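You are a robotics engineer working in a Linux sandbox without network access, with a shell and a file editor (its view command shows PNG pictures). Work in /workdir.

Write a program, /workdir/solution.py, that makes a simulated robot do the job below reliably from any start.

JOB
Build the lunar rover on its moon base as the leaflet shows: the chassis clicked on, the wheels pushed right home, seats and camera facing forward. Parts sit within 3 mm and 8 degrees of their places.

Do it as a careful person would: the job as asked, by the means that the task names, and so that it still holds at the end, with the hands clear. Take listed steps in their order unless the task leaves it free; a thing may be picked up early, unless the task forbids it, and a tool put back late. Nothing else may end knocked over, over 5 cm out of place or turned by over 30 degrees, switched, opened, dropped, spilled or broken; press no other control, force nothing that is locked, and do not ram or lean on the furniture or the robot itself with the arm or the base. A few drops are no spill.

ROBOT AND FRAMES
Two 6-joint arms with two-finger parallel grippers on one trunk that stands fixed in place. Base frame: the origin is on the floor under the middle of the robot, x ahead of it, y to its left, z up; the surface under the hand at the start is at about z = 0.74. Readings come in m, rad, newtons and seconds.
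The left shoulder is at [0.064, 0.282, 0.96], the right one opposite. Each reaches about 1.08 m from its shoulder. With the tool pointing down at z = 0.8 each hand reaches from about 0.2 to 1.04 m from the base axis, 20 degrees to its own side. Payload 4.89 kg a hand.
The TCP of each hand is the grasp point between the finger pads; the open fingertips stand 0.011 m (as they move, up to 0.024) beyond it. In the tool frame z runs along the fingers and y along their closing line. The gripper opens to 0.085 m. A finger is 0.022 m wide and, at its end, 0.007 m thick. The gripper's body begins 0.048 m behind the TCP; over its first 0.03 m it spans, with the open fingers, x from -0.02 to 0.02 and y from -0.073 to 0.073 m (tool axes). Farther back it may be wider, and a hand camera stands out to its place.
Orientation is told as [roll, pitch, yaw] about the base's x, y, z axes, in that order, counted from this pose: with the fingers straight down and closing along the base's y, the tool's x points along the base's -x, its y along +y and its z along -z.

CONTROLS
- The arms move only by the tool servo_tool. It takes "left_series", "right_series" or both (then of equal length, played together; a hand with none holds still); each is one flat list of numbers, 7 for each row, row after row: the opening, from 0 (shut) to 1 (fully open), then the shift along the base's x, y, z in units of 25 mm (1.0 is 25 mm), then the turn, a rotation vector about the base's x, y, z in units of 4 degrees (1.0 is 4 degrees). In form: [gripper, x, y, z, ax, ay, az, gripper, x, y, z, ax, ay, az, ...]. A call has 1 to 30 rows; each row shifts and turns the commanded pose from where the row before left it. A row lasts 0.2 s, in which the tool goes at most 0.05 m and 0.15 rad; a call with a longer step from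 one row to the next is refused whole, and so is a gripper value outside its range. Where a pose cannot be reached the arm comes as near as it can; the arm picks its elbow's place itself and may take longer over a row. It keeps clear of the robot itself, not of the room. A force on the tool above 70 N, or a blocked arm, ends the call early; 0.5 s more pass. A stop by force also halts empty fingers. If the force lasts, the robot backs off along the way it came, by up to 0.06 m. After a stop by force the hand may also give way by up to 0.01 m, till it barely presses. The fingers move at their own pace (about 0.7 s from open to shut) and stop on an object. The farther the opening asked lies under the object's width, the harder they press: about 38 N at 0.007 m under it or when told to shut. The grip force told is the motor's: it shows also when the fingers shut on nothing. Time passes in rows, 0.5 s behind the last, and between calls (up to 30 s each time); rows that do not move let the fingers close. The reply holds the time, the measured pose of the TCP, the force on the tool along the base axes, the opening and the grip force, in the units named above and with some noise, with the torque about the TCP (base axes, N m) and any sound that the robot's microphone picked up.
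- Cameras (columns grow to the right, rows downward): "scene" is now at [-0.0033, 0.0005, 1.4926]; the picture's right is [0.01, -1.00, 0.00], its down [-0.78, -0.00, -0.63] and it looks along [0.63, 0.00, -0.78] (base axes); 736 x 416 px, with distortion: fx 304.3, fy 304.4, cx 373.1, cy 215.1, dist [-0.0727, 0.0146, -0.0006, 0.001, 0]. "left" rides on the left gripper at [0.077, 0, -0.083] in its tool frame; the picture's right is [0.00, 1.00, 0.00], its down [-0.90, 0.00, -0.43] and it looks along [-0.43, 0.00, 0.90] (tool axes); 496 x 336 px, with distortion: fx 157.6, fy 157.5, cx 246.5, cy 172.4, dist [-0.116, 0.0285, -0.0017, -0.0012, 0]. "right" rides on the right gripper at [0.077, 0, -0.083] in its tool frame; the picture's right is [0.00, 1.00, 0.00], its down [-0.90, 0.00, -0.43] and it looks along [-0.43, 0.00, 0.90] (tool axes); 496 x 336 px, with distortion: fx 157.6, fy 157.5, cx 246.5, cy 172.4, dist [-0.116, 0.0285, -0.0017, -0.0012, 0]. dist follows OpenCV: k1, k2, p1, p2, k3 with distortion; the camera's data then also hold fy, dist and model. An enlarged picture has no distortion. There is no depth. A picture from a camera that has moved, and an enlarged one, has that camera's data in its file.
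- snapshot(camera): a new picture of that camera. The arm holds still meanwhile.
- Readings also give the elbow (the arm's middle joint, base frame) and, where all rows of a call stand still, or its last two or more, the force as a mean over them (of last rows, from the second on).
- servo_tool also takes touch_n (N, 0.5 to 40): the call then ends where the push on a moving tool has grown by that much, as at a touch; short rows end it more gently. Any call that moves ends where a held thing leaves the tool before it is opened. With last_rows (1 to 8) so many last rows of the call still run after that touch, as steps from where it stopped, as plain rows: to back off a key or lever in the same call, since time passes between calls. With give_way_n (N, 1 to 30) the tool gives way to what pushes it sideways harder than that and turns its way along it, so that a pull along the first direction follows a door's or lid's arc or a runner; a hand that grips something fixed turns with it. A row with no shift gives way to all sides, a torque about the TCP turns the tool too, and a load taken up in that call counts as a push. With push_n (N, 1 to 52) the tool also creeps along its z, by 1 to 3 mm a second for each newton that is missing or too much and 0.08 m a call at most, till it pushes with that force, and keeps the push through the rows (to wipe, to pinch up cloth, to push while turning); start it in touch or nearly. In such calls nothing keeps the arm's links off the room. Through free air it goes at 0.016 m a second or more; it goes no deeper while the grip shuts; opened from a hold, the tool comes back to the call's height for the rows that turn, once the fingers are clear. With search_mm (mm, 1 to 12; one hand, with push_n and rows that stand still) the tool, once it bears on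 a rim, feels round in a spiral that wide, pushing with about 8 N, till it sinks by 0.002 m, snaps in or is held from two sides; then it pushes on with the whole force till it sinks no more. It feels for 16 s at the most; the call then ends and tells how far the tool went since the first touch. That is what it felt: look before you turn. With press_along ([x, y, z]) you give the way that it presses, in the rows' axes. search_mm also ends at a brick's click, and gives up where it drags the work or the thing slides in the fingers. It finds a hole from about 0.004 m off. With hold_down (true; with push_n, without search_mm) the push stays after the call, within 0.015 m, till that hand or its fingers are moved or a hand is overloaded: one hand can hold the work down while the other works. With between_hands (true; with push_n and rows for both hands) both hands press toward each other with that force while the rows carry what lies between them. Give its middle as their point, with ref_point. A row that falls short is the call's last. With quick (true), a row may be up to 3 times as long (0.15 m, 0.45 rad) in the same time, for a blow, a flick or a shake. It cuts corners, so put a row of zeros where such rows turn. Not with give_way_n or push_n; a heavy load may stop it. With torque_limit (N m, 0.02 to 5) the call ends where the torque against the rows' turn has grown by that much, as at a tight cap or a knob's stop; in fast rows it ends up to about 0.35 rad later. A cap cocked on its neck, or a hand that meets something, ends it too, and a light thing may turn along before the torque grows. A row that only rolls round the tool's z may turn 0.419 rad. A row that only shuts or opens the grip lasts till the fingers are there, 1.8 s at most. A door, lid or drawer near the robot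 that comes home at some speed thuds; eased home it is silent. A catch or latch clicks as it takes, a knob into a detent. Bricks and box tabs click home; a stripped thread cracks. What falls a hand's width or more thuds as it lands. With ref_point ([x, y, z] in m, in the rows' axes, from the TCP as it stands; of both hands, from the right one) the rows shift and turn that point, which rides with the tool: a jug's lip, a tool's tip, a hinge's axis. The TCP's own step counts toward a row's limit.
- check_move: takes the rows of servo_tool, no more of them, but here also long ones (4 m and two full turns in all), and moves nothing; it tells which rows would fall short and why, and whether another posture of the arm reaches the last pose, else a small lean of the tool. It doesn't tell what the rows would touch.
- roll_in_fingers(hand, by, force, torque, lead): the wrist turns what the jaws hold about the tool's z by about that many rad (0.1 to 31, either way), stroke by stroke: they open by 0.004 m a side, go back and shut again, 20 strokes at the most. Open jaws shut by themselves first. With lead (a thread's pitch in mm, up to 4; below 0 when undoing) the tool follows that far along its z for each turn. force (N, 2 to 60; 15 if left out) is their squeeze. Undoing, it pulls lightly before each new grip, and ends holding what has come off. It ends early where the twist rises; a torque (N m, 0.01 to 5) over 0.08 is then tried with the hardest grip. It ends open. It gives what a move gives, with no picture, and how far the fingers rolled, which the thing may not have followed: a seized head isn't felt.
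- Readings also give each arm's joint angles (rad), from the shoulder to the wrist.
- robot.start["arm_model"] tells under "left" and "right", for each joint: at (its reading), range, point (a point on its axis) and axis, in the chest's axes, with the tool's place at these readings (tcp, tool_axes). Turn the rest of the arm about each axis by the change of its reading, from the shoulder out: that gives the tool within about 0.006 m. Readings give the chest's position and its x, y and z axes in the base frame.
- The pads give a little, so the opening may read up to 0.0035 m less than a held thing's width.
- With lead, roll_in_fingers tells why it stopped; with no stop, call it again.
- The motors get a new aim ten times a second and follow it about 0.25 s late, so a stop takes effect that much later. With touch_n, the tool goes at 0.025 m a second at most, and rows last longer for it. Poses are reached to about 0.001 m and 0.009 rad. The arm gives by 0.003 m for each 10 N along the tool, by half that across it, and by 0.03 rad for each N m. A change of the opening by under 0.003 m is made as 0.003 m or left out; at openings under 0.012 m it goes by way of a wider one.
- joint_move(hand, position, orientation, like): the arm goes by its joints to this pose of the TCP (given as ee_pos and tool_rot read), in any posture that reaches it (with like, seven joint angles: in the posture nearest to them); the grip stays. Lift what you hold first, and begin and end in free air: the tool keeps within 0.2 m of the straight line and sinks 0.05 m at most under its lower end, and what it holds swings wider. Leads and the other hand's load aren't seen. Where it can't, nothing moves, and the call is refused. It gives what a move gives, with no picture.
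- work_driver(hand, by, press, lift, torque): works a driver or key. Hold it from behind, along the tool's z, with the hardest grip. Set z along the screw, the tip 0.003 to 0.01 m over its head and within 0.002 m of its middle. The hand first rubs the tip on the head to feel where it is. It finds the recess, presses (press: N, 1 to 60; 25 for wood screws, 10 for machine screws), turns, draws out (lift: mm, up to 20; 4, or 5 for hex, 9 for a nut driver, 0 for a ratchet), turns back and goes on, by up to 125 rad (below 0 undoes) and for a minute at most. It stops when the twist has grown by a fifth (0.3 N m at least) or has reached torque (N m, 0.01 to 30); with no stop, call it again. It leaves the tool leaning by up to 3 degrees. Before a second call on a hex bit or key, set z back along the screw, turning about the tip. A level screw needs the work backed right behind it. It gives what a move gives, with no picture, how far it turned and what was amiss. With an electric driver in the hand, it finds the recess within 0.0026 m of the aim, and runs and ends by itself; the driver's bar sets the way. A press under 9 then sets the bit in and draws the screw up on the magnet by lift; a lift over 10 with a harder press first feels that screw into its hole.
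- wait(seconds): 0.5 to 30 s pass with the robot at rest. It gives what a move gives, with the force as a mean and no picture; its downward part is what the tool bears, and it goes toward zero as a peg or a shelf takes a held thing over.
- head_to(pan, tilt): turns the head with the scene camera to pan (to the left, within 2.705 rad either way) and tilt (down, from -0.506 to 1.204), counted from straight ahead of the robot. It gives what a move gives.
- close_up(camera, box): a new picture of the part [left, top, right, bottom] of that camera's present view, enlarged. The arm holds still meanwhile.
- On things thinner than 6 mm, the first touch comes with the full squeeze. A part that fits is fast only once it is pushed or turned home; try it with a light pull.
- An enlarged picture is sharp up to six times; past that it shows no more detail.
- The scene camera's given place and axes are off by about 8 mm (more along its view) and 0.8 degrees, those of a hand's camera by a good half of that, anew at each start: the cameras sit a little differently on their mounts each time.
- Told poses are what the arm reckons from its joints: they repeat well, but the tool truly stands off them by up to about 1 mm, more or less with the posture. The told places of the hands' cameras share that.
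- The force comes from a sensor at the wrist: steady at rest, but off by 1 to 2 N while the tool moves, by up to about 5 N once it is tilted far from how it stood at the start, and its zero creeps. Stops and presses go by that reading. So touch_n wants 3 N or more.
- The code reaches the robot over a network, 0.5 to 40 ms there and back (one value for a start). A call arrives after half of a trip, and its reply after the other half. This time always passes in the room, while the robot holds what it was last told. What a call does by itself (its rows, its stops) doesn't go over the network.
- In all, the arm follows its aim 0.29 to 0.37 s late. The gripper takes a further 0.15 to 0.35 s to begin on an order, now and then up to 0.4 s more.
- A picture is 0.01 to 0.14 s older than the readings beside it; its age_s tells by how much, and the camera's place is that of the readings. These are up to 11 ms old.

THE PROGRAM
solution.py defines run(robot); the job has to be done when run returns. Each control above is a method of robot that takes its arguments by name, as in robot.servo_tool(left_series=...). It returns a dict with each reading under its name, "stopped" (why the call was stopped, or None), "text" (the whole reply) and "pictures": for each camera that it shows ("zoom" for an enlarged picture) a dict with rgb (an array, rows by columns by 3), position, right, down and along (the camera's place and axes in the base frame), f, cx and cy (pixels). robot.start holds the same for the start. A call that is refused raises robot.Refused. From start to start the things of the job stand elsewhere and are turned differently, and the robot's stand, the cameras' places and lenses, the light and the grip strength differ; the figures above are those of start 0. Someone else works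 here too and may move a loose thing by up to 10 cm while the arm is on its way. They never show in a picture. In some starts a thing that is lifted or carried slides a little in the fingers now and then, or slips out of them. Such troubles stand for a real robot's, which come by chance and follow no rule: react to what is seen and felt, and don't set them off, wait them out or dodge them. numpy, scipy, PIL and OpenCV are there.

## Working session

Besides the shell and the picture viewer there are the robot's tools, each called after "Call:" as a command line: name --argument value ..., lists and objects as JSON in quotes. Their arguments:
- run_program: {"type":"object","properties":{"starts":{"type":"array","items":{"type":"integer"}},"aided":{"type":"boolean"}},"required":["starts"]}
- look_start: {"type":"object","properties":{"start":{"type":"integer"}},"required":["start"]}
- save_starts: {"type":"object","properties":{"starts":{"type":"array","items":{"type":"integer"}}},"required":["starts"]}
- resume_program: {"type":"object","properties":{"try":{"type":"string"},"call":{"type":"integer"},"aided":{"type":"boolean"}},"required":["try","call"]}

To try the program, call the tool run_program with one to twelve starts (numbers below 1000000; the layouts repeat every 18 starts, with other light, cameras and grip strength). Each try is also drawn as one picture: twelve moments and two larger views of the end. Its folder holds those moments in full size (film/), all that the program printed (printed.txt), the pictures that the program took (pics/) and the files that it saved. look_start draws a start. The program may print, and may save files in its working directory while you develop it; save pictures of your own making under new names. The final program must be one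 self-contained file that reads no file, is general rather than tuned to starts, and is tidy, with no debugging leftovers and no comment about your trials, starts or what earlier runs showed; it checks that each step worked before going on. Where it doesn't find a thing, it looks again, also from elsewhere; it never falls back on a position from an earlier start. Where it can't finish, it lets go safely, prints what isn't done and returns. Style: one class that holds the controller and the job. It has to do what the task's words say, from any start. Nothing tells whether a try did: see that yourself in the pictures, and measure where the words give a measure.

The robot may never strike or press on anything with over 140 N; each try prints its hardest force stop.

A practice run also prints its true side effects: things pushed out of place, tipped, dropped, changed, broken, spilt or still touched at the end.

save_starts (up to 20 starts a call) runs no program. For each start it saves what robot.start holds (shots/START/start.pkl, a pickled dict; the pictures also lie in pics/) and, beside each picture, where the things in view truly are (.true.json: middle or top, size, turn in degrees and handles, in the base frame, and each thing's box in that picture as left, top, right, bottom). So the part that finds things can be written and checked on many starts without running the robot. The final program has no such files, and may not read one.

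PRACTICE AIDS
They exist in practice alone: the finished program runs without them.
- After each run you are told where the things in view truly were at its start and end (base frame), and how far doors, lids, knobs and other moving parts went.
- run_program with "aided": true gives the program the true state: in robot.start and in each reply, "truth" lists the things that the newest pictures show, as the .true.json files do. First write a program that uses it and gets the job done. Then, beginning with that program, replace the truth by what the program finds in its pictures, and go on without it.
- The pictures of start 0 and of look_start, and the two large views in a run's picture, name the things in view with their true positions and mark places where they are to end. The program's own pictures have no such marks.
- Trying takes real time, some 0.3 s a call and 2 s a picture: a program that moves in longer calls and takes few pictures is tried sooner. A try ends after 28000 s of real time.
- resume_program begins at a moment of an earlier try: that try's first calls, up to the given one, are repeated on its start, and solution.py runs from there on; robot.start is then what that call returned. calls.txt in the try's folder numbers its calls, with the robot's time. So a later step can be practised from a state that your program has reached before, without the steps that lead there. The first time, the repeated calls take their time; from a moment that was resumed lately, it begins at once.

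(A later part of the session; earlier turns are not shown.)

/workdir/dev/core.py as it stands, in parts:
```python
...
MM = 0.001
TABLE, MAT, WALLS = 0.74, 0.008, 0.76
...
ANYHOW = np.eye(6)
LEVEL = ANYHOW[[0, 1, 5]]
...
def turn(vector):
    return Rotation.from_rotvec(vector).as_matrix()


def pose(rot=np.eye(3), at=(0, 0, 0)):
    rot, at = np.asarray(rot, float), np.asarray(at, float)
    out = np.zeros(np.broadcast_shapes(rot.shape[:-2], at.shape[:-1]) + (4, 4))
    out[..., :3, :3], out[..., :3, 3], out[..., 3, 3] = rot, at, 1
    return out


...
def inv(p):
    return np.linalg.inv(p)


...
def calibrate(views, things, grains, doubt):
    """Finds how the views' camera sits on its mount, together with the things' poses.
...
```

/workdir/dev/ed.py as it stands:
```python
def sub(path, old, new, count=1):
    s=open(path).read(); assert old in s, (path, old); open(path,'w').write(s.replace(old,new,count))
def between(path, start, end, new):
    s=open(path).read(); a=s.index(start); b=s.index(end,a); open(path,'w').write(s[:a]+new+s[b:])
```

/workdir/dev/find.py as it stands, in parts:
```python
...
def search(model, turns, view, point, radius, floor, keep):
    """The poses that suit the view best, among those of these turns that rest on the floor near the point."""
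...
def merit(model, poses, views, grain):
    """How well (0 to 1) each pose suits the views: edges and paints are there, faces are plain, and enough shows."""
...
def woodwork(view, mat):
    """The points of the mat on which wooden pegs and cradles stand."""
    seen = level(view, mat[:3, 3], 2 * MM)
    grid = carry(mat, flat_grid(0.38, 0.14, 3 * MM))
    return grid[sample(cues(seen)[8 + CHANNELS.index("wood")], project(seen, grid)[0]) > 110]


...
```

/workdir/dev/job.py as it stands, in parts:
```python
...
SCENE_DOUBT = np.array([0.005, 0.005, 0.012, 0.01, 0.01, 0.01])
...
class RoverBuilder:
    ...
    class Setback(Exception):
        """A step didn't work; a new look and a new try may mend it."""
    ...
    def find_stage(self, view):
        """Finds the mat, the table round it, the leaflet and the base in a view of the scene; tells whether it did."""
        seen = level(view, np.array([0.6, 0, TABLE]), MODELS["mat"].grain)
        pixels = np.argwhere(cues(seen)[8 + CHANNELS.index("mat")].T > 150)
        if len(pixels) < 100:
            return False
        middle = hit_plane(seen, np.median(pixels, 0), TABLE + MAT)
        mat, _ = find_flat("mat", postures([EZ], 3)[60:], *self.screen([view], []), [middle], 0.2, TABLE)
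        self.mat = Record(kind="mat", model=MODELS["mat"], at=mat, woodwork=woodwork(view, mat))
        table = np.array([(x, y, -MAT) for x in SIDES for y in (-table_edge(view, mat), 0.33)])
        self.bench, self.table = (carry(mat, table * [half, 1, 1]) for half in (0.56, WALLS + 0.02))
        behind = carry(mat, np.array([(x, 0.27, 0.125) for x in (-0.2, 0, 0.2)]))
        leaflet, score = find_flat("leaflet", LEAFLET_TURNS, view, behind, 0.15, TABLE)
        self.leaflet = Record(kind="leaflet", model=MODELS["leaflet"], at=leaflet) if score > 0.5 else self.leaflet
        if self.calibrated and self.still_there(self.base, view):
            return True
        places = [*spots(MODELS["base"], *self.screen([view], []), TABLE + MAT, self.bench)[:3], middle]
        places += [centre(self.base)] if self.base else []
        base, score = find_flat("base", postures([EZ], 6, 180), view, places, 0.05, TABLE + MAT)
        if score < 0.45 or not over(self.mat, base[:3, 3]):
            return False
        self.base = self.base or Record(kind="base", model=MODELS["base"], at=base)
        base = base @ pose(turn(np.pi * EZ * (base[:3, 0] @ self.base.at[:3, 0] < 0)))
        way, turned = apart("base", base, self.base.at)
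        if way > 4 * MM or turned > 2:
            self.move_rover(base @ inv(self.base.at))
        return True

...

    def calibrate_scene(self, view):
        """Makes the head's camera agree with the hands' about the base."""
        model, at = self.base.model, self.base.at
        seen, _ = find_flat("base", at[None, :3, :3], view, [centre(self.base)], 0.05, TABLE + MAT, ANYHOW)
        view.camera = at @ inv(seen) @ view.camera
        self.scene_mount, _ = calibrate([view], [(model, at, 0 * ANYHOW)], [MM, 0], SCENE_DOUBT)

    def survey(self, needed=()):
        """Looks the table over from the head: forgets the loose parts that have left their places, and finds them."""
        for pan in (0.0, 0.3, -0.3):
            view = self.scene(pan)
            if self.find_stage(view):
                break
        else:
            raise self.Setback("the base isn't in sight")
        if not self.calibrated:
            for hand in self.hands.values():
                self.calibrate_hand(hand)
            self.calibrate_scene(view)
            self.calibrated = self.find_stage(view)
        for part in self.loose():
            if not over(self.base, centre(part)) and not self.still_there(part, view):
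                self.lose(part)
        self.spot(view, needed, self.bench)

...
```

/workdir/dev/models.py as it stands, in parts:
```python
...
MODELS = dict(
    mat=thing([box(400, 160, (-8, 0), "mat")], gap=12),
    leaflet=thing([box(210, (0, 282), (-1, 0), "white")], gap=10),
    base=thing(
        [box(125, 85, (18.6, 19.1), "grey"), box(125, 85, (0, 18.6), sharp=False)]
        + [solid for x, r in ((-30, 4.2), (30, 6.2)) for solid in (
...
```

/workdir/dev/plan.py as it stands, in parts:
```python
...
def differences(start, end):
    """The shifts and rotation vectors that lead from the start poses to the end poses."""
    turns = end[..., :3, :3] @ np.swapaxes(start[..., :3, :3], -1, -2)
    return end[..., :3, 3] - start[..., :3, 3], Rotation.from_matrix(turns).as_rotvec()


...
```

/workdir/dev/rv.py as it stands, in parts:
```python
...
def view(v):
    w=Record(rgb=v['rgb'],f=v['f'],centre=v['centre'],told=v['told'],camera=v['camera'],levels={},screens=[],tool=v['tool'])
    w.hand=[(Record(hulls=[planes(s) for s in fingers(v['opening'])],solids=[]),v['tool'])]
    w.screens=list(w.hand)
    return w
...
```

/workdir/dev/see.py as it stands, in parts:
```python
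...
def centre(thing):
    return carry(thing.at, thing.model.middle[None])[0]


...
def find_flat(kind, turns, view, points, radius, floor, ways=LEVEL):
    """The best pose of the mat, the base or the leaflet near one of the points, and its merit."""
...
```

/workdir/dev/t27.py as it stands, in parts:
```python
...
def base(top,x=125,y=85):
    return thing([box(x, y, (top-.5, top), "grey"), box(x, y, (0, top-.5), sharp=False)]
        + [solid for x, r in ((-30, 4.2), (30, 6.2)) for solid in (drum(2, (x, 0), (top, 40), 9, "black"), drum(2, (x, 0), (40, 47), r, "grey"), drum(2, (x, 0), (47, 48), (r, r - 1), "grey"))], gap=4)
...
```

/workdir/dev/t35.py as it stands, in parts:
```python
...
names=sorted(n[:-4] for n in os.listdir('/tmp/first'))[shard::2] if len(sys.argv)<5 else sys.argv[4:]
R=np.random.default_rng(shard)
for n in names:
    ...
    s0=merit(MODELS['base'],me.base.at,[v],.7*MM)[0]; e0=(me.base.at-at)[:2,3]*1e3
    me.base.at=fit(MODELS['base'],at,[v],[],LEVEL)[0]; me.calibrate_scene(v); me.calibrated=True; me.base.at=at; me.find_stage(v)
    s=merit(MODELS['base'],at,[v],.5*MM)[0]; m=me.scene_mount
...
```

```bash
cd /workdir/dev; export PYTHONPATH=.:$PYTHONPATH OMP_NUM_THREADS=1; cat > t35s.sh <<'E'
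#!/bin/bash
export PYTHONPATH=.:$PYTHONPATH OMP_NUM_THREADS=1
(timeout 280 python t35.py x $1 0 > /tmp/a.txt 2>&1 & timeout 280 python t35.py x $1 1 > /tmp/b.txt 2>&1; wait); cat /tmp/a.txt /tmp/b.txt | sort > /tmp/cal.txt
python - <<'P'
import re,numpy as np
L=open('/tmp/cal.txt').read().split('\n'); F=[];B=[];M=[]
for l in L:
    m=re.search(r'first ([\d.]+).*base ([\d.]+) mat ([\d.]+)',l)
    if not m: print(l); continue
    F.append(float(m[1]));B.append(float(m[2]));M.append(float(m[3]))
    if F[-1]<.55 or B[-1]<.78: print(l)
for n,x in (('first',F),('base',B),('mat',M)): print(n,len(x),np.percentile(x,[0,5,50]).round(2))
P
E
chmod +x t35s.sh; ./t35s.sh 1.5
cat > /tmp/e.py <<'E'
from ed import *
sub('job.py','''        self.mat = Record(kind="mat", model=MODELS["mat"], at=mat, woodwork=woodwork(view, mat))
''','''        if not self.calibrated:
            _, (mat,) = calibrate([view], [(MODELS["mat"], mat, LEVEL)], [5 * MM, 2 * MM], SCENE_DOUBT)
        self.mat = Record(kind="mat", model=MODELS["mat"], at=mat, woodwork=woodwork(view, mat))
''')
between('job.py','    def calibrate_scene(self, view):','    def survey(','''    def calibrate_scene(self, view):
        """Makes the head's camera agree with the hands' about the base."""
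        model, at = self.base.model, self.base.at
        seen, _ = find_flat("base", at[None, :3, :3], view, [centre(self.base)], 0.05, TABLE + MAT)
        view.camera, mat = at @ inv(seen) @ view.camera, at @ inv(seen) @ self.mat.at
        mount, _ = calibrate([view], [(model, at, 0 * ANYHOW), (self.mat.model, mat, LEVEL)], [MM, 0], SCENE_DOUBT)
        if merit(model, at, [view], 0.5 * MM)[0] < 0.65:
            raise self.Setback("the head's camera doesn't show the base where the hands' do")
        self.scene_mount = mount

''')
E
python /tmp/e.py; sed -i 's/me.calibrate_scene(v); me.calibrated=True/cal(me,v); me.calibrated=True/; s/^R=np.random/def cal(me,v):\n    try: me.calibrate_scene(v)\n    except me.Setback: pass\nR=np.random/' t35.py; echo NEW; ./t35s.sh 1.5
```

```text
019_start0     first 0.53 [  3. -11.] base 0.88 mat 0.74 0.63 [610.9   0.7] mount [ -7.  -2. -14.] [ 5. -4.  0.] 1s
022_start79    first 0.54 [-47.  24.] base 0.87 mat 0.73 0.60 [660.8   0.6] mount [  4.  -1. -23.] [26. 26. 10.] 1s
022_start84    first 0.56 [ 12. -24.] base 0.73 mat 0.64 0.55 [711.5  55.4] mount [ -0.  -0. -40.] [-12. -15. -15.] 1s
024_start99    first 0.54 [ 31. -16.] base 0.86 mat 0.68 0.56 [610.1 -99.2] mount [-5.  4. 19.] [-12.  -9.   2.] 1s
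025_start109   first 0.50 [31.  1.] base 0.86 mat 0.71 0.59 [ 663.6 -108.8] mount [-0. 12. 22.] [ -6.   6. -13.] 1s
025_start110   first 0.62 [-23. -12.] base 0.69 mat 0.47 0.36 [665.1  -0.1] mount [-2. -6. 11.] [ 11. -10.  -9.] 1s
029_start165   first 0.47 [-29.   0.] base 0.82 mat 0.68 0.57 [607.6  46.9] mount [ -1.   4. -15.] [18.  4. 43.] 1s
034_start2016  first 0.54 [-3. -2.] base 0.87 mat 0.75 0.64 [611.    0.8] mount [ -5.   3. -15.] [12.  3. -2.] 1s
034_start2025  first 0.49 [-18.   1.] base 0.55 mat 0.55 0.36 [ 599.1 -101.6] mount [ -2.  -1. -20.] [  2.   6. -11.] 1s

first 81 [0.47 0.54 0.62]
base 81 [0.55 0.8  0.87]
mat 81 [0.47 0.65 0.7 ]
NEW
019_start5     first 0.62 [-17.  25.] base 0.67 mat 0.48 0.40 [548.   76.1] mount [ 2. -5. -4.] [10. 23. 10.] 1s
022_start79    first 0.58 [-54.  23.] base 0.39 mat 0.41 0.37 [620.   24.1] mount [0. 0. 0.] [0. 0. 0.] 1s
022_start84    first 0.64 [ 22. -20.] base 0.71 mat 0.64 0.55 [711.9  57.8] mount [ -3.   3. -35.] [ -8. -13. -15.] 1s
025_start113   first 0.60 [23. -3.] base 0.60 mat 0.55 0.54 [528.5  49.3] mount [0. 0. 0.] [0. 0. 0.] 1s
025_start114   first 0.52 [-63.  15.] base 0.53 mat 0.49 0.42 [628.   59.8] mount [0. 0. 0.] [0. 0. 0.] 1s
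027_start140   first 0.65 [-40.  -9.] base 0.56 mat 0.41 0.37 [521.3  25. ] mount [0. 0. 0.] [0. 0. 0.] 1s
027_start142   first 0.76 [  4. -18.] base 0.76 mat 0.66 0.57 [613.1  42.4] mount [-12.   5. -15.] [ 20. -12.  13.] 1s
034_start2023  first 0.61 [-46.  12.] base 0.53 mat 0.43 0.43 [627.5  22.2] mount [0. 0. 0.] [0. 0. 0.] 1s

first 81 [0.52 0.62 0.82]
base 81 [0.39 0.6  0.86]
mat 81 [0.41 0.49 0.72]
```

```bash
cd /workdir/dev; export PYTHONPATH=.:$PYTHONPATH OMP_NUM_THREADS=1; cat > /tmp/e.py <<'E'
from ed import *
between('job.py','    def calibrate_scene(self, view):','    def survey(','''    def calibrate_scene(self, view):
        """Makes the head's camera agree with the hands' about the base, bringing its pose there bit by bit."""
        model, at = self.base.model, self.base.at
        seen, _ = find_flat("base", at[None, :3, :3], view, [centre(self.base)], 0.08, TABLE + MAT)
        (way, turned), mat = differences(at, seen), self.mat.at
        for rest in np.linspace(1, 0, 2 + int(np.linalg.norm(np.r_[way, 0.2 * turned]) / (2 * MM))):
            base = pose(turn(rest * turned) @ at[:3, :3], at[:3, 3] + rest * way)
            things = [(model, base, 0 * ANYHOW), (self.mat.model, mat, LEVEL)]
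            mount, (_, mat) = calibrate([view], things, [MM], SCENE_DOUBT)
        if merit(model, at, [view], 0.5 * MM)[0] < 0.65:
            raise self.Setback("the head's camera doesn't show the base where the hands' do")
        self.scene_mount = mount

''')
E
python /tmp/e.py; ./t35s.sh 1.5; cp /tmp/cal.txt /tmp/cal15.txt;  ./t35s.sh 0; head -20 /tmp/cal.txt
```

```text
019_start5     first 0.62 [-17.  25.] base 0.59 mat 0.53 0.42 [547.3  75.9] mount [0. 0. 0.] [0. 0. 0.] 1s
022_start79    first 0.58 [-54.  23.] base 0.54 mat 0.44 0.42 [613.1  38.4] mount [0. 0. 0.] [0. 0. 0.] 1s
022_start84    first 0.64 [ 22. -20.] base 0.70 mat 0.64 0.55 [711.7  56.8] mount [ -1.   2. -38.] [-10. -14. -13.] 1s
025_start113   first 0.60 [23. -3.] base 0.60 mat 0.56 0.57 [528.9  49.4] mount [0. 0. 0.] [0. 0. 0.] 1s
025_start114   first 0.52 [-63.  15.] base 0.52 mat 0.49 0.42 [627.9  59.8] mount [0. 0. 0.] [0. 0. 0.] 1s
027_start140   first 0.65 [-40.  -9.] base 0.59 mat 0.43 0.42 [523.7  31.4] mount [0. 0. 0.] [0. 0. 0.] 1s
034_start2023  first 0.61 [-46.  12.] base 0.50 mat 0.43 0.42 [627.   18.3] mount [0. 0. 0.] [0. 0. 0.] 1s

first 81 [0.52 0.62 0.82]
base 81 [0.5  0.59 0.86]
mat 81 [0.43 0.53 0.72]

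first 81 [0.75 0.8  0.83]
base 81 [0.83 0.84 0.87]
mat 81 [0.67 0.69 0.73]
018_start0     first 0.82 [-1. -4.] base 0.86 mat 0.76 0.68 [611.    0.4] mount [-5. -0. -3.] [-0.  3.  3.] 1s
018_start1     first 0.85 [-5.  0.] base 0.85 mat 0.74 0.64 [ 663.6 -107.6] mount [-1. -3.  6.] [-1.  0.  4.] 1s
018_start3     first 0.81 [-4. 15.] base 0.86 mat 0.70 0.70 [608.   45.4] mount [ 5.  2. 16.] [-7.  4. 20.] 1s
019_start0     first 0.82 [-1. -4.] base 0.86 mat 0.76 0.68 [611.    0.4] mount [-5. -0. -3.] [-0.  3.  3.] 1s
019_start2     first 0.85 [2. 3.] base 0.84 mat 0.75 0.67 [649.8 -12.1] mount [5. 2. 2.] [-13.  -0.  -9.] 1s
019_start3     first 0.81 [-4. 15.] base 0.86 mat 0.70 0.71 [608.   45.4] mount [ 5.  2. 16.] [-7.  4. 20.] 1s
019_start4     first 0.81 [-1.  7.] base 0.88 mat 0.74 0.64 [610.9  99. ] mount [ 4.  3. 12.] [ 6.  8. -5.] 1s
019_start5     first 0.83 [ 3. 18.] base 0.86 mat 0.70 0.72 [546.1  63.6] mount [  2.   2. -10.] [-4. 22.  8.] 1s
019_start6     first 0.81 [-0. -2.] base 0.87 mat 0.71 0.60 [632.7  33.7] mount [ -2.  -0. -11.] [-3. -4. 10.] 1s
022_start79    first 0.82 [7. 4.] base 0.86 mat 0.74 0.65 [660.9   0.1] mount [ -1.   2. -17.] [-3.  6.  7.] 1s
022_start80    first 0.86 [-3. -0.] base 0.88 mat 0.71 0.74 [561.1 -49.7] mount [-2. -1. 10.] [-13.   4.   3.] 1s
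022_start81    first 0.82 [3. 0.] base 0.86 mat 0.69 0.60 [610.1 -99.3] mount [-1.  3. -6.] [ 8.  6. -2.] 1s
022_start82    first 0.83 [1. 9.] base 0.83 mat 0.71 0.64 [646.5 -74.7] mount [2. 3. 8.] [-8.  4. 10.] 1s
022_start83    first 0.84 [-1. 10.] base 0.88 mat 0.73 0.64 [710.7 -50.5] mount [ 4. -1. -5.] [1. 3. 7.] 1s
022_start84    first 0.82 [  7. -12.] base 0.83 mat 0.69 0.59 [710.9  50. ] mount [ -1.   1. -17.] [ -7.  -5. -16.] 1s
022_start85    first 0.83 [-3. 11.] base 0.87 mat 0.74 0.65 [610.9  49.2] mount [ 6. -3. -3.] [-10.   1.  10.] 1s
022_start86    first 0.85 [-0.  4.] base 0.88 mat 0.69 0.72 [561.   -0.2] mount [ 0.  1. -3.] [0. 3. 8.] 1s
022_start87    first 0.89 [10.  1.] base 0.88 mat 0.70 0.73 [511.2 -49.9] mount [  1.   7. -15.] [-0.  4. -4.] 1s
022_start88    first 0.83 [-2. -7.] base 0.87 mat 0.73 0.63 [611.9  33.8] mount [-2. -2.  1.] [-8. -9.  1.] 1s
022_start89    first 0.82 [-9.  6.] base 0.87 mat 0.73 0.64 [ 650.8 -114. ] mount [ 5. -7. -0.] [-1.  2. -1.] 1s
```

```bash
cd /workdir/dev; export PYTHONPATH=.:$PYTHONPATH OMP_NUM_THREADS=1; sed -i 's/\[5 \* MM, 2 \* MM\], SCENE_DOUBT/[10 * MM, 5 * MM, 2 * MM], SCENE_DOUBT/' job.py; ./t35s.sh 1.5; sed -i 's/\[10 \* MM, 5 \* MM, 2 \* MM\], SCENE_DOUBT/MM * np.array([10, 5, 2]), 2 * SCENE_DOUBT/' job.py; ./t35s.sh 1.5
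```

```text
019_start5     first 0.62 [-17.  25.] base 0.59 mat 0.53 0.41 [547.3  75.9] mount [0. 0. 0.] [0. 0. 0.] 1s
022_start79    first 0.58 [-54.  23.] base 0.54 mat 0.44 0.42 [613.1  38.5] mount [0. 0. 0.] [0. 0. 0.] 1s
022_start84    first 0.64 [ 22. -20.] base 0.70 mat 0.64 0.55 [711.7  56.8] mount [ -1.   2. -38.] [-10. -14. -13.] 1s
025_start114   first 0.51 [-63.  15.] base 0.51 mat 0.49 0.42 [627.9  59.8] mount [0. 0. 0.] [0. 0. 0.] 1s
027_start140   first 0.64 [-41.   4.] base 0.59 mat 0.43 0.42 [523.6  31.1] mount [0. 0. 0.] [0. 0. 0.] 1s
034_start2023  first 0.55 [-73.  22.] base 0.40 mat 0.52 0.49 [640.8 -71.4] mount [0. 0. 0.] [0. 0. 0.] 2s

first 81 [0.51 0.64 0.82]
base 81 [0.4  0.59 0.86]
mat 81 [0.43 0.53 0.72]
022_start79    first 0.60 [-54.  22.] base 0.50 mat 0.44 0.42 [626.8  39.3] mount [0. 0. 0.] [0. 0. 0.] 1s
022_start84    first 0.65 [ 21. -18.] base 0.70 mat 0.64 0.55 [711.7  56.8] mount [ -2.   2. -38.] [-10. -14. -13.] 1s
025_start114   first 0.56 [-64.  17.] base 0.52 mat 0.49 0.42 [627.9  59.8] mount [0. 0. 0.] [0. 0. 0.] 1s
027_start140   first 0.62 [-42.   1.] base 0.59 mat 0.43 0.42 [524.2  15. ] mount [0. 0. 0.] [0. 0. 0.] 1s
034_start2023  first 0.54 [-75.  19.] base 0.40 mat 0.52 0.49 [640.9 -71.5] mount [0. 0. 0.] [0. 0. 0.] 2s

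first 81 [0.54 0.64 0.83]
base 81 [0.4  0.7  0.86]
mat 81 [0.43 0.64 0.72]
```

```bash
cd /workdir; ls; ls dev; wc -l dev/*.py
```

```text
dev
pics
runs
shots
solution.py
start0
_exp.py
ba.py
build.py
calib0.py
col.py
col2.py
collect1.py
core.py
data.py
debug.py
drop.py
e1.py
e2.py
e3.py
e4.py
e5.py
e6.py
ed.py
find.py
geo.py
geo2.py
geo3.py
job.py
lg.sh
mkexp.py
models.py
mont.py
old
plan.py
rv.py
scenes.py
see.py
sm.py
t1.py
t10.py
t11.py
t12.py
t13.py
t14.py
t15.py
t16.py
t17.py
t18.py
t19.py
t2.py
t20.py
t21.py
t22.py
t23.py
t24.py
t25.py
t26.py
t27.py
t28.py
t29.py
t3.py
t30.py
t31.py
t32.py
t33.py
t34.py
t35.py
t35s.sh
t4.py
t5.py
t6.py
t7.py
t8.py
t9.py
ts.py
tsall.sh
viz.py
xlib.py
    27 dev/_exp.py
    53 dev/ba.py
    10 dev/build.py
    15 dev/calib0.py
    26 dev/col.py
    28 dev/col2.py
   122 dev/collect1.py
   423 dev/core.py
     6 dev/data.py
    75 dev/debug.py
    18 dev/drop.py
    23 dev/e1.py
    23 dev/e2.py
    12 dev/e3.py
    30 dev/e4.py
     9 dev/e5.py
     8 dev/e6.py
     4 dev/ed.py
   177 dev/find.py
    52 dev/geo.py
    63 dev/geo2.py
    53 dev/geo3.py
   639 dev/job.py
    30 dev/mkexp.py
   115 dev/models.py
    12 dev/mont.py
   280 dev/plan.py
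    34 dev/rv.py
    30 dev/scenes.py
   161 dev/see.py
    27 dev/sm.py
    12 dev/t1.py
    30 dev/t10.py
    19 dev/t11.py
    22 dev/t12.py
    25 dev/t13.py
     7 dev/t14.py
    15 dev/t15.py
     9 dev/t16.py
    39 dev/t17.py
    14 dev/t18.py
    19 dev/t19.py
    42 dev/t2.py
    13 dev/t20.py
    10 dev/t21.py
    36 dev/t22.py
    21 dev/t23.py
     7 dev/t24.py
    18 dev/t25.py
    24 dev/t26.py
    27 dev/t27.py
    16 dev/t28.py
    23 dev/t29.py
    11 dev/t3.py
    12 dev/t30.py
    37 dev/t31.py
    46 dev/t32.py
    21 dev/t33.py
    12 dev/t34.py
    21 dev/t35.py
    15 dev/t4.py
    30 dev/t5.py
    10 dev/t6.py
    43 dev/t7.py
    12 dev/t8.py
    10 dev/t9.py
    22 dev/ts.py
    14 dev/viz.py
    97 dev/xlib.py
  3446 total
```

```bash
cd /workdir/dev; cat job.py | sed -n 1,340p
```

```text
from see import *

# ---------------------------------------------------------------- the controller and the job

PARKED = {side: pose(DOWN, (0.4, 0.52 * side, 1.15)) for side in SIDES}
HAND_DOUBT = np.array([0.003, 0.003, 0.006, 0.008, 0.008, 0.008])
SCENE_DOUBT = np.array([0.005, 0.005, 0.012, 0.01, 0.01, 0.01])
PROBES = [(0, 0), (2, 0), (-2, 0), (0, 2), (0, -2), (2, 2), (-2, -2), (2, -2), (-2, 2), (4, 0), (-4, 0)]
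NEARBY = 0.035 * np.array([(x, y, 0) for x in range(-3, 4) for y in range(-3, 4) if x * x + y * y < 12])


class RoverBuilder:
    """Builds the rover step by step: it finds each part, grips it gently, pushes it home and checks its place."""

    TRIES = 8

    class Setback(Exception):
        """A step didn't work; a new look and a new try may mend it."""

    def __init__(self, robot):
        self.robot, self.now = robot, robot.start
        self.hands = {side: self.new_hand(name, side) for name, side in (("left", 1), ("right", -1))}
        self.scene_mount = np.eye(4)
        self.mat = self.base = self.leaflet = self.bench = self.table = None
        self.parts = [Record(kind=step.kind, model=MODELS[step.kind], at=None, last=None, views=[], step=None,
                             merit=0, bar=0, tried=[], moves=0) for step in STEPS]
        self.mistaken = {kind: [] for kind in SEEN}
        self.calibrated = self.clicked = False

    def new_hand(self, name, side):
        hand = Record(name=name, side=side, opening=OPEN, mount=np.eye(4), lens=self.now["pictures"][name], load=None)
        hand.aim = self.tool(hand)
        hand.eye = inv(hand.aim) @ as_view(hand.lens).told
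        return hand

    # ------------------------------------------------------------ what is known

    def built(self):
        return [part for part in self.parts if part.step]

    def loose(self):
        return [part for part in self.parts if part.at is not None and not part.step]

    def missing(self, kind):
        return [part for part in self.parts if part.at is None and part.kind == kind]

    def open_steps(self):
        return [step for step in STEPS if not any(part.step is step for part in self.parts)]

    def things(self, but=None):
        """All that is known to stand on the table."""
        held = [hand.load for hand in self.hands.values()]
        return [thing for thing in (self.mat, self.base, self.leaflet, *self.parts)
                if thing and thing.at is not None and not any(thing is other for other in (but, *held))]

    def room(self, but=None):
        return surroundings(self.things(but))

    def way_on(self, step):
        return self.base.at[:3, :3] @ step.way

    def move_rover(self, change):
        for thing in (self.base, *self.built()):
            thing.at = change @ thing.at

    def lose(self, part):
        part.last = part.last if part.at is None else centre(part)
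        part.at, part.views, part.step = None, [], None

    def disown(self, part):
        """Notes that what was taken for this part is something else."""
        self.mistaken[part.kind].append(centre(part))
        self.lose(part)

    # ------------------------------------------------------------ moving

    def tool(self, hand):
        rot = Rotation.from_euler("xyz", self.now[hand.name + "_tool_rot"]).as_matrix() @ DOWN
        return pose(rot, self.now[hand.name + "_ee_pos"])

    def holds(self, hand):
        return self.now[hand.name + "_finger_force"] > 6 and self.now[hand.name + "_width"] > hand.opening - 1.5 * MM

    def play(self, hand, poses, **options):
        """Leads the tool through these poses, one to a row; tells why it stopped early, if it did."""
        for first in range(0, len(poses), 30):
            chunk = np.r_[[hand.aim], poses[first:first + 30]]
            self.now = self.robot.servo_tool(**{hand.name + "_series": rows(chunk, hand.opening)}, **options)
            sounds = self.now["text"].partition("heard:")[2]
            self.clicked = "snap" in sounds or self.clicked and "pop" not in sounds
            tool = self.tool(hand)
            ahead, turned = differences(tool, chunk[-1])
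            hand.aim = pose(turn(np.clip(turned, -0.005, 0.005)) @ tool[:3, :3],
                            tool[:3, 3] + np.clip(ahead, -0.6 * MM, 0.6 * MM))
            if hand.load and not self.holds(hand):
                part, hand.load = hand.load, None
                part.at = tool @ hand.held
                self.lose(part)
                raise self.Setback(f"the {part.kind} slipped out of the fingers")
            if self.now["stopped"]:
                return self.now["stopped"]
        return None

    def move(self, hand, *stations, slack=3 * MM):
        """Goes through the stations in free air and comes to rest at the last, within the slack."""
        for way in (stations, stations[-1:], stations[-1:]):
            if stop := self.play(hand, np.r_[route(hand.side, [hand.aim, *way]), [way[-1]]]):
                raise self.Setback(stop)
            missing, turned = (np.abs(d).max() for d in differences(self.tool(hand), way[-1]))
            if missing < 0.8 * MM and turned < 0.008:
                return
        if missing > slack or turned > 10 * slack:
            raise self.Setback(f"the {hand.name} arm falls short of its aim")

    def feel(self, hand, goal, stride, newtons=5, **options):
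        """Goes straight toward the goal; tells whether it met something."""
        return bool(self.play(hand, route(hand.side, [hand.aim, goal], stride), touch_n=newtons, **options))

    def reach(self, hand, goal, stride):
        """Feels its way to the goal, once more after a touch; tells whether it got there."""
        return not (self.feel(hand, goal, stride) and self.feel(hand, goal, stride / 2))

    def grip(self, hand, opening):
        if opening != hand.opening:
            hand.opening = opening
            self.play(hand, [hand.aim])

    def travel(self, hand, goal, slack=3 * MM):
        """Goes to a pose over the things on the table, with the other hand out of the way."""
        other = self.hands[-hand.side]
        if not np.allclose(goal, PARKED[hand.side]):
            self.park(other)
        solids = gripper(hand.opening)
        if hand.load:
            points = carry(hand.held, hand.load.model.points) / MM
            solids.append(box(*zip(points.min(0), points.max(0))))
        stations = passage(self.room(), hand.side, solids, hand.aim, goal) if self.base else [goal]
        self.move(hand, *stations, slack=slack)

    def park(self, hand):
        if np.linalg.norm((hand.aim - PARKED[hand.side])[:3, 3]) > 0.01:
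            self.travel(hand, PARKED[hand.side])

    def back_off(self, hand):
        """Opens a little from what is between the fingers, and draws back along them."""
        if hand.load:
            hand.load.at, hand.load.views, hand.load = self.tool(hand) @ hand.held, [], None
        if self.holds(hand):
            self.grip(hand, max(hand.opening + SQUEEZE, self.now[hand.name + "_width"]) + RELEASE_SPARE)
        self.move(hand, hand.aim @ shift(0, 0, -0.045))

    # ------------------------------------------------------------ looking

    def snap(self, hand, point, half_size):
        """An enlarged view of the hand's camera round the point."""
        tool = self.tool(hand)
        direction = carry(inv(tool @ hand.eye @ hand.mount), point[None])[0]
        frame_box = zoom_box(hand.lens, direction, half_size / np.linalg.norm(direction))
        view = as_view(self.robot.close_up(camera=hand.name, box=frame_box)["pictures"]["zoom"], hand.mount)
        hand.eye += 0.1 * (inv(tool) @ view.told - hand.eye)
        view.tool = view.told @ inv(hand.eye)
        view.hand = [(Record(hulls=[planes(s) for s in fingers(hand.opening)], solids=[]), view.tool)]
        return view

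    def closely(self, hand, part):
        return self.snap(hand, centre(part), max(0.045, 2.2 * part.model.size))

    def screen(self, views, things):
        """Tells the views that the fingers and these things may hide something."""
        for view in views:
            view.screens = view.hand + [(t.model, t.at) for t in things
                                        if t.kind != "mat" and shows(view, carry(t.at, t.model.rough.points)).any()]
        return views

    def look(self, hand, point, bearing, dip, distance, half_size):
        """Brings the hand's camera to look at the point, and takes a view."""
        goal = viewpoint(self.room(), hand, point, bearing, dip, distance)
        if goal is None:
            raise self.Setback(f"the {hand.name} hand can't get a view of {point.round(2)}")
        self.travel(hand, goal, slack=0.03)
        return self.snap(hand, point, half_size)

    def hand_near(self, point):
        return self.hands[1 if point[1] > 0 else -1]

    def scene(self, pan=0.0):
        """A sharp view of the table from the head, with the arms out of the way."""
        for hand in self.hands.values():
            self.park(hand)
        self.now = self.robot.head_to(pan=pan, tilt=0.92)
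        lens = self.robot.start["pictures"]["scene"]
        middle, scale = np.array([lens["cx"], lens["cy"]] * 2), lens["f"] / 300
        boxes = [middle + scale * np.array([u - 66, v - 37, u + 66, v + 37])
                 for v in (-62, -2, 58) for u in (-165, -55, 55, 165)]
        tiles = [self.robot.close_up(camera="scene", box=[round(c) for c in b])["pictures"]["zoom"] for b in boxes]
        view = as_view(mosaic(tiles), self.scene_mount)
        view.hand = []
        return view

    def still_there(self, thing, view):
        """Whether a view of the scene shows a thing where it is thought to be."""
        self.screen([view], self.things(but=thing))
        at = fit(thing.model, thing.at, [view], [thing.model.grain, 0.6 * MM], LEVEL)[0]
        return apart(thing.kind, at, thing.at)[0] < 5 * MM and merit(thing.model, at, [view], 0.5 * MM)[0] > 0.45

    def find_stage(self, view):
        """Finds the mat, the table round it, the leaflet and the base in a view of the scene; tells whether it did."""
        seen = level(view, np.array([0.6, 0, TABLE]), MODELS["mat"].grain)
        pixels = np.argwhere(cues(seen)[8 + CHANNELS.index("mat")].T > 150)
        if len(pixels) < 100:
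            return False
        middle = hit_plane(seen, np.median(pixels, 0), TABLE + MAT)
        mat, _ = find_flat("mat", postures([EZ], 3)[60:], *self.screen([view], []), [middle], 0.2, TABLE)
        if not self.calibrated:
            _, (mat,) = calibrate([view], [(MODELS["mat"], mat, LEVEL)], MM * np.array([10, 5, 2]), 2 * SCENE_DOUBT)
        self.mat = Record(kind="mat", model=MODELS["mat"], at=mat, woodwork=woodwork(view, mat))
        table = np.array([(x, y, -MAT) for x in SIDES for y in (-table_edge(view, mat), 0.33)])
        self.bench, self.table = (carry(mat, table * [half, 1, 1]) for half in (0.56, WALLS + 0.02))
        behind = carry(mat, np.array([(x, 0.27, 0.125) for x in (-0.2, 0, 0.2)]))
        leaflet, score = find_flat("leaflet", LEAFLET_TURNS, view, behind, 0.15, TABLE)
        self.leaflet = Record(kind="leaflet", model=MODELS["leaflet"], at=leaflet) if score > 0.5 else self.leaflet
        if self.calibrated and self.still_there(self.base, view):
            return True
        places = [*spots(MODELS["base"], *self.screen([view], []), TABLE + MAT, self.bench)[:3], middle]
        places += [centre(self.base)] if self.base else []
        base, score = find_flat("base", postures([EZ], 6, 180), view, places, 0.05, TABLE + MAT)
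        if score < 0.45 or not over(self.mat, base[:3, 3]):
            return False
        self.base = self.base or Record(kind="base", model=MODELS["base"], at=base)
        base = base @ pose(turn(np.pi * EZ * (base[:3, 0] @ self.base.at[:3, 0] < 0)))
        way, turned = apart("base", base, self.base.at)
        if way > 4 * MM or turned > 2:
            self.move_rover(base @ inv(self.base.at))
        return True

    def calibrate_hand(self, hand):
        """Finds how the hand's camera sits on its mount, and with it the base's exact place and way round."""
        model, point = self.base.model, centre(self.base)
        views = [self.look(hand, point, bearing * hand.side, dip, distance, 0.175)
                 for bearing, dip, distance in ((-70, 72, 0.3), (0, 55, 0.27), (70, 72, 0.3), (0, 85, 0.23))]
        at, _ = find_flat("base", postures([EZ], 4, 180), views[-1], [point], 0.04, TABLE + MAT)
        posts = self.snap(hand, carry(at, model.middle[None])[0], 0.045)
        mount, (at,) = calibrate(self.screen(views, []), [(model, at, LEVEL)], [3 * MM, 1.5 * MM, 0], HAND_DOUBT)
        if support(model, at, views, 0)[0] < 0.5:
            raise self.Setback(f"the {hand.name} camera doesn't show the base clearly")
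        posts.camera = posts.told @ mount
        ways_round = at @ pose(postures([EZ], 180))
        hand.mount, self.base.at = mount, ways_round[support(model, ways_round, [posts], 0).argmax()]

    def calibrate_scene(self, view):
        """Makes the head's camera agree with the hands' about the base, bringing its pose there bit by bit."""
        model, at = self.base.model, self.base.at
        seen, _ = find_flat("base", at[None, :3, :3], view, [centre(self.base)], 0.08, TABLE + MAT)
        (way, turned), mat = differences(at, seen), self.mat.at
        for rest in np.linspace(1, 0, 2 + int(np.linalg.norm(np.r_[way, 0.2 * turned]) / (2 * MM))):
            base = pose(turn(rest * turned) @ at[:3, :3], at[:3, 3] + rest * way)
            things = [(model, base, 0 * ANYHOW), (self.mat.model, mat, LEVEL)]
            mount, (_, mat) = calibrate([view], things, [MM], SCENE_DOUBT)
        if merit(model, at, [view], 0.5 * MM)[0] < 0.65:
            raise self.Setback("the head's camera doesn't show the base where the hands' do")
        self.scene_mount = mount

    def survey(self, needed=()):
        """Looks the table over from the head: forgets the loose parts that have left their places, and finds them."""
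        for pan in (0.0, 0.3, -0.3):
            view = self.scene(pan)
            if self.find_stage(view):
                break
        else:
            raise self.Setback("the base isn't in sight")
        if not self.calibrated:
            for hand in self.hands.values():
                self.calibrate_hand(hand)
            self.calibrate_scene(view)
            self.calibrated = self.find_stage(view)
        for part in self.loose():
            if not over(self.base, centre(part)) and not self.still_there(part, view):
                self.lose(part)
        self.spot(view, needed, self.bench)

    def spot(self, view, needed, region):
        """Looks in a view for the parts whose places aren't known, and hardest for the kinds that are needed."""
        room, tried, found = self.room(), {kind: [] for kind in SEEN}, {kind: [] for kind in SEEN}
        for kinds, ease, extra in ((SEEN, 0, 2), (SEEN, 0.06, 6), (needed, 0.18, 12)):
            for kind in filter(self.missing, kinds):
                model, missing = MODELS[kind], self.missing(kind)
                self.screen([view], self.things())
                points = list(spots(model, view, TABLE + MAT, region)[:len(missing) + extra])
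                if kinds is needed:
                    points += [point for part in missing if part.last is not None for point in part.last + NEARBY]
                for point in points:
                    floor = ground(room, point)
                    point = hit_plane(view, project(view, point)[0], floor + model.middle[2])
                    if shows(view, point) and not beside(point, tried[kind], 0.5 * model.size):
                        tried[kind].append(point)
                        found[kind].append(locate(room, kind, [view], point, max(model.size, 0.02), [floor]))
                for sighting in sorted(found[kind], key=lambda sighting: -sighting.merit):
                    taken = self.mistaken[kind] + [centre(part) for part in self.loose()]
                    vacant = not beside(centre(sighting), taken, 0.022) and not clashes(sighting, self.built())
                    if missing and vacant and within(region, centre(sighting)) and sighting.merit > SEEN[kind] - ease:
                        part = missing.pop()
                        part.at, part.bar = sighting.at, SEEN[kind] - 0.08 if kinds is needed else 0

    def examine(self, part):
        """Looks at a loose part closely; tells whether it is there, about where it was thought to be."""
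        point, room, views = centre(part), self.room(but=part), []
        hand, on_base = self.hand_near(point), over(self.base, point)
        floors, guesses = [ground(room, point) - 2 * MM], [part.at]
        if on_base:
            homes = [self.base.at @ step.home for step in self.open_steps() if step.kind == part.kind]
            floors = [*(ground(room, point) + MM * np.arange(0, 65, 16)), homes[0][2, 3]]
            guesses += homes
        for bearing, dip in ((-45, 57), (45, 57), (0, 40), (110, 55), (-110, 55)):
            try:
                views.append(self.look(hand, point, bearing * hand.side, dip, 0.22, max(0.06, 2.2 * part.model.size)))
            except self.Setback:
                self.disown(part)
                raise
            if len(views) > 1:
                self.screen(views, self.things(but=part))
                found = locate(room, part.kind, views, point, 0.03 if on_base else 0.02, floors, guesses)
                if found.merit < 0.35 or found.lead > 0.07:
                    break
        rivals = [locate(room, kind, views, point, 0.025, floors[:1]).merit for kind in LOOKALIKES.get(part.kind, [])
                  if found.merit < 0.75 and any(step.kind == kind for step in self.open_steps())]
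        for view in views:
            view.levels.clear()
        certain = [other for other in self.parts if other is not part and (other.step or other.views)]
        if found.merit < max([0.45, part.bar, *rivals]) or clashes(found, certain):
            self.disown(part)
            return False
        part.at, part.views, part.merit, part.bar = found.at, views, found.merit, 0
        return True

    def searches(self, step):
        """Looks for a step's part in ever more thorough ways, pausing after each."""
        kind, home = step.kind, self.base.at @ step.home
        for part in self.missing(kind):
            if part.last is not None and beside(part.last, [home[:3, 3]], 0.04):
                part.at = home
```

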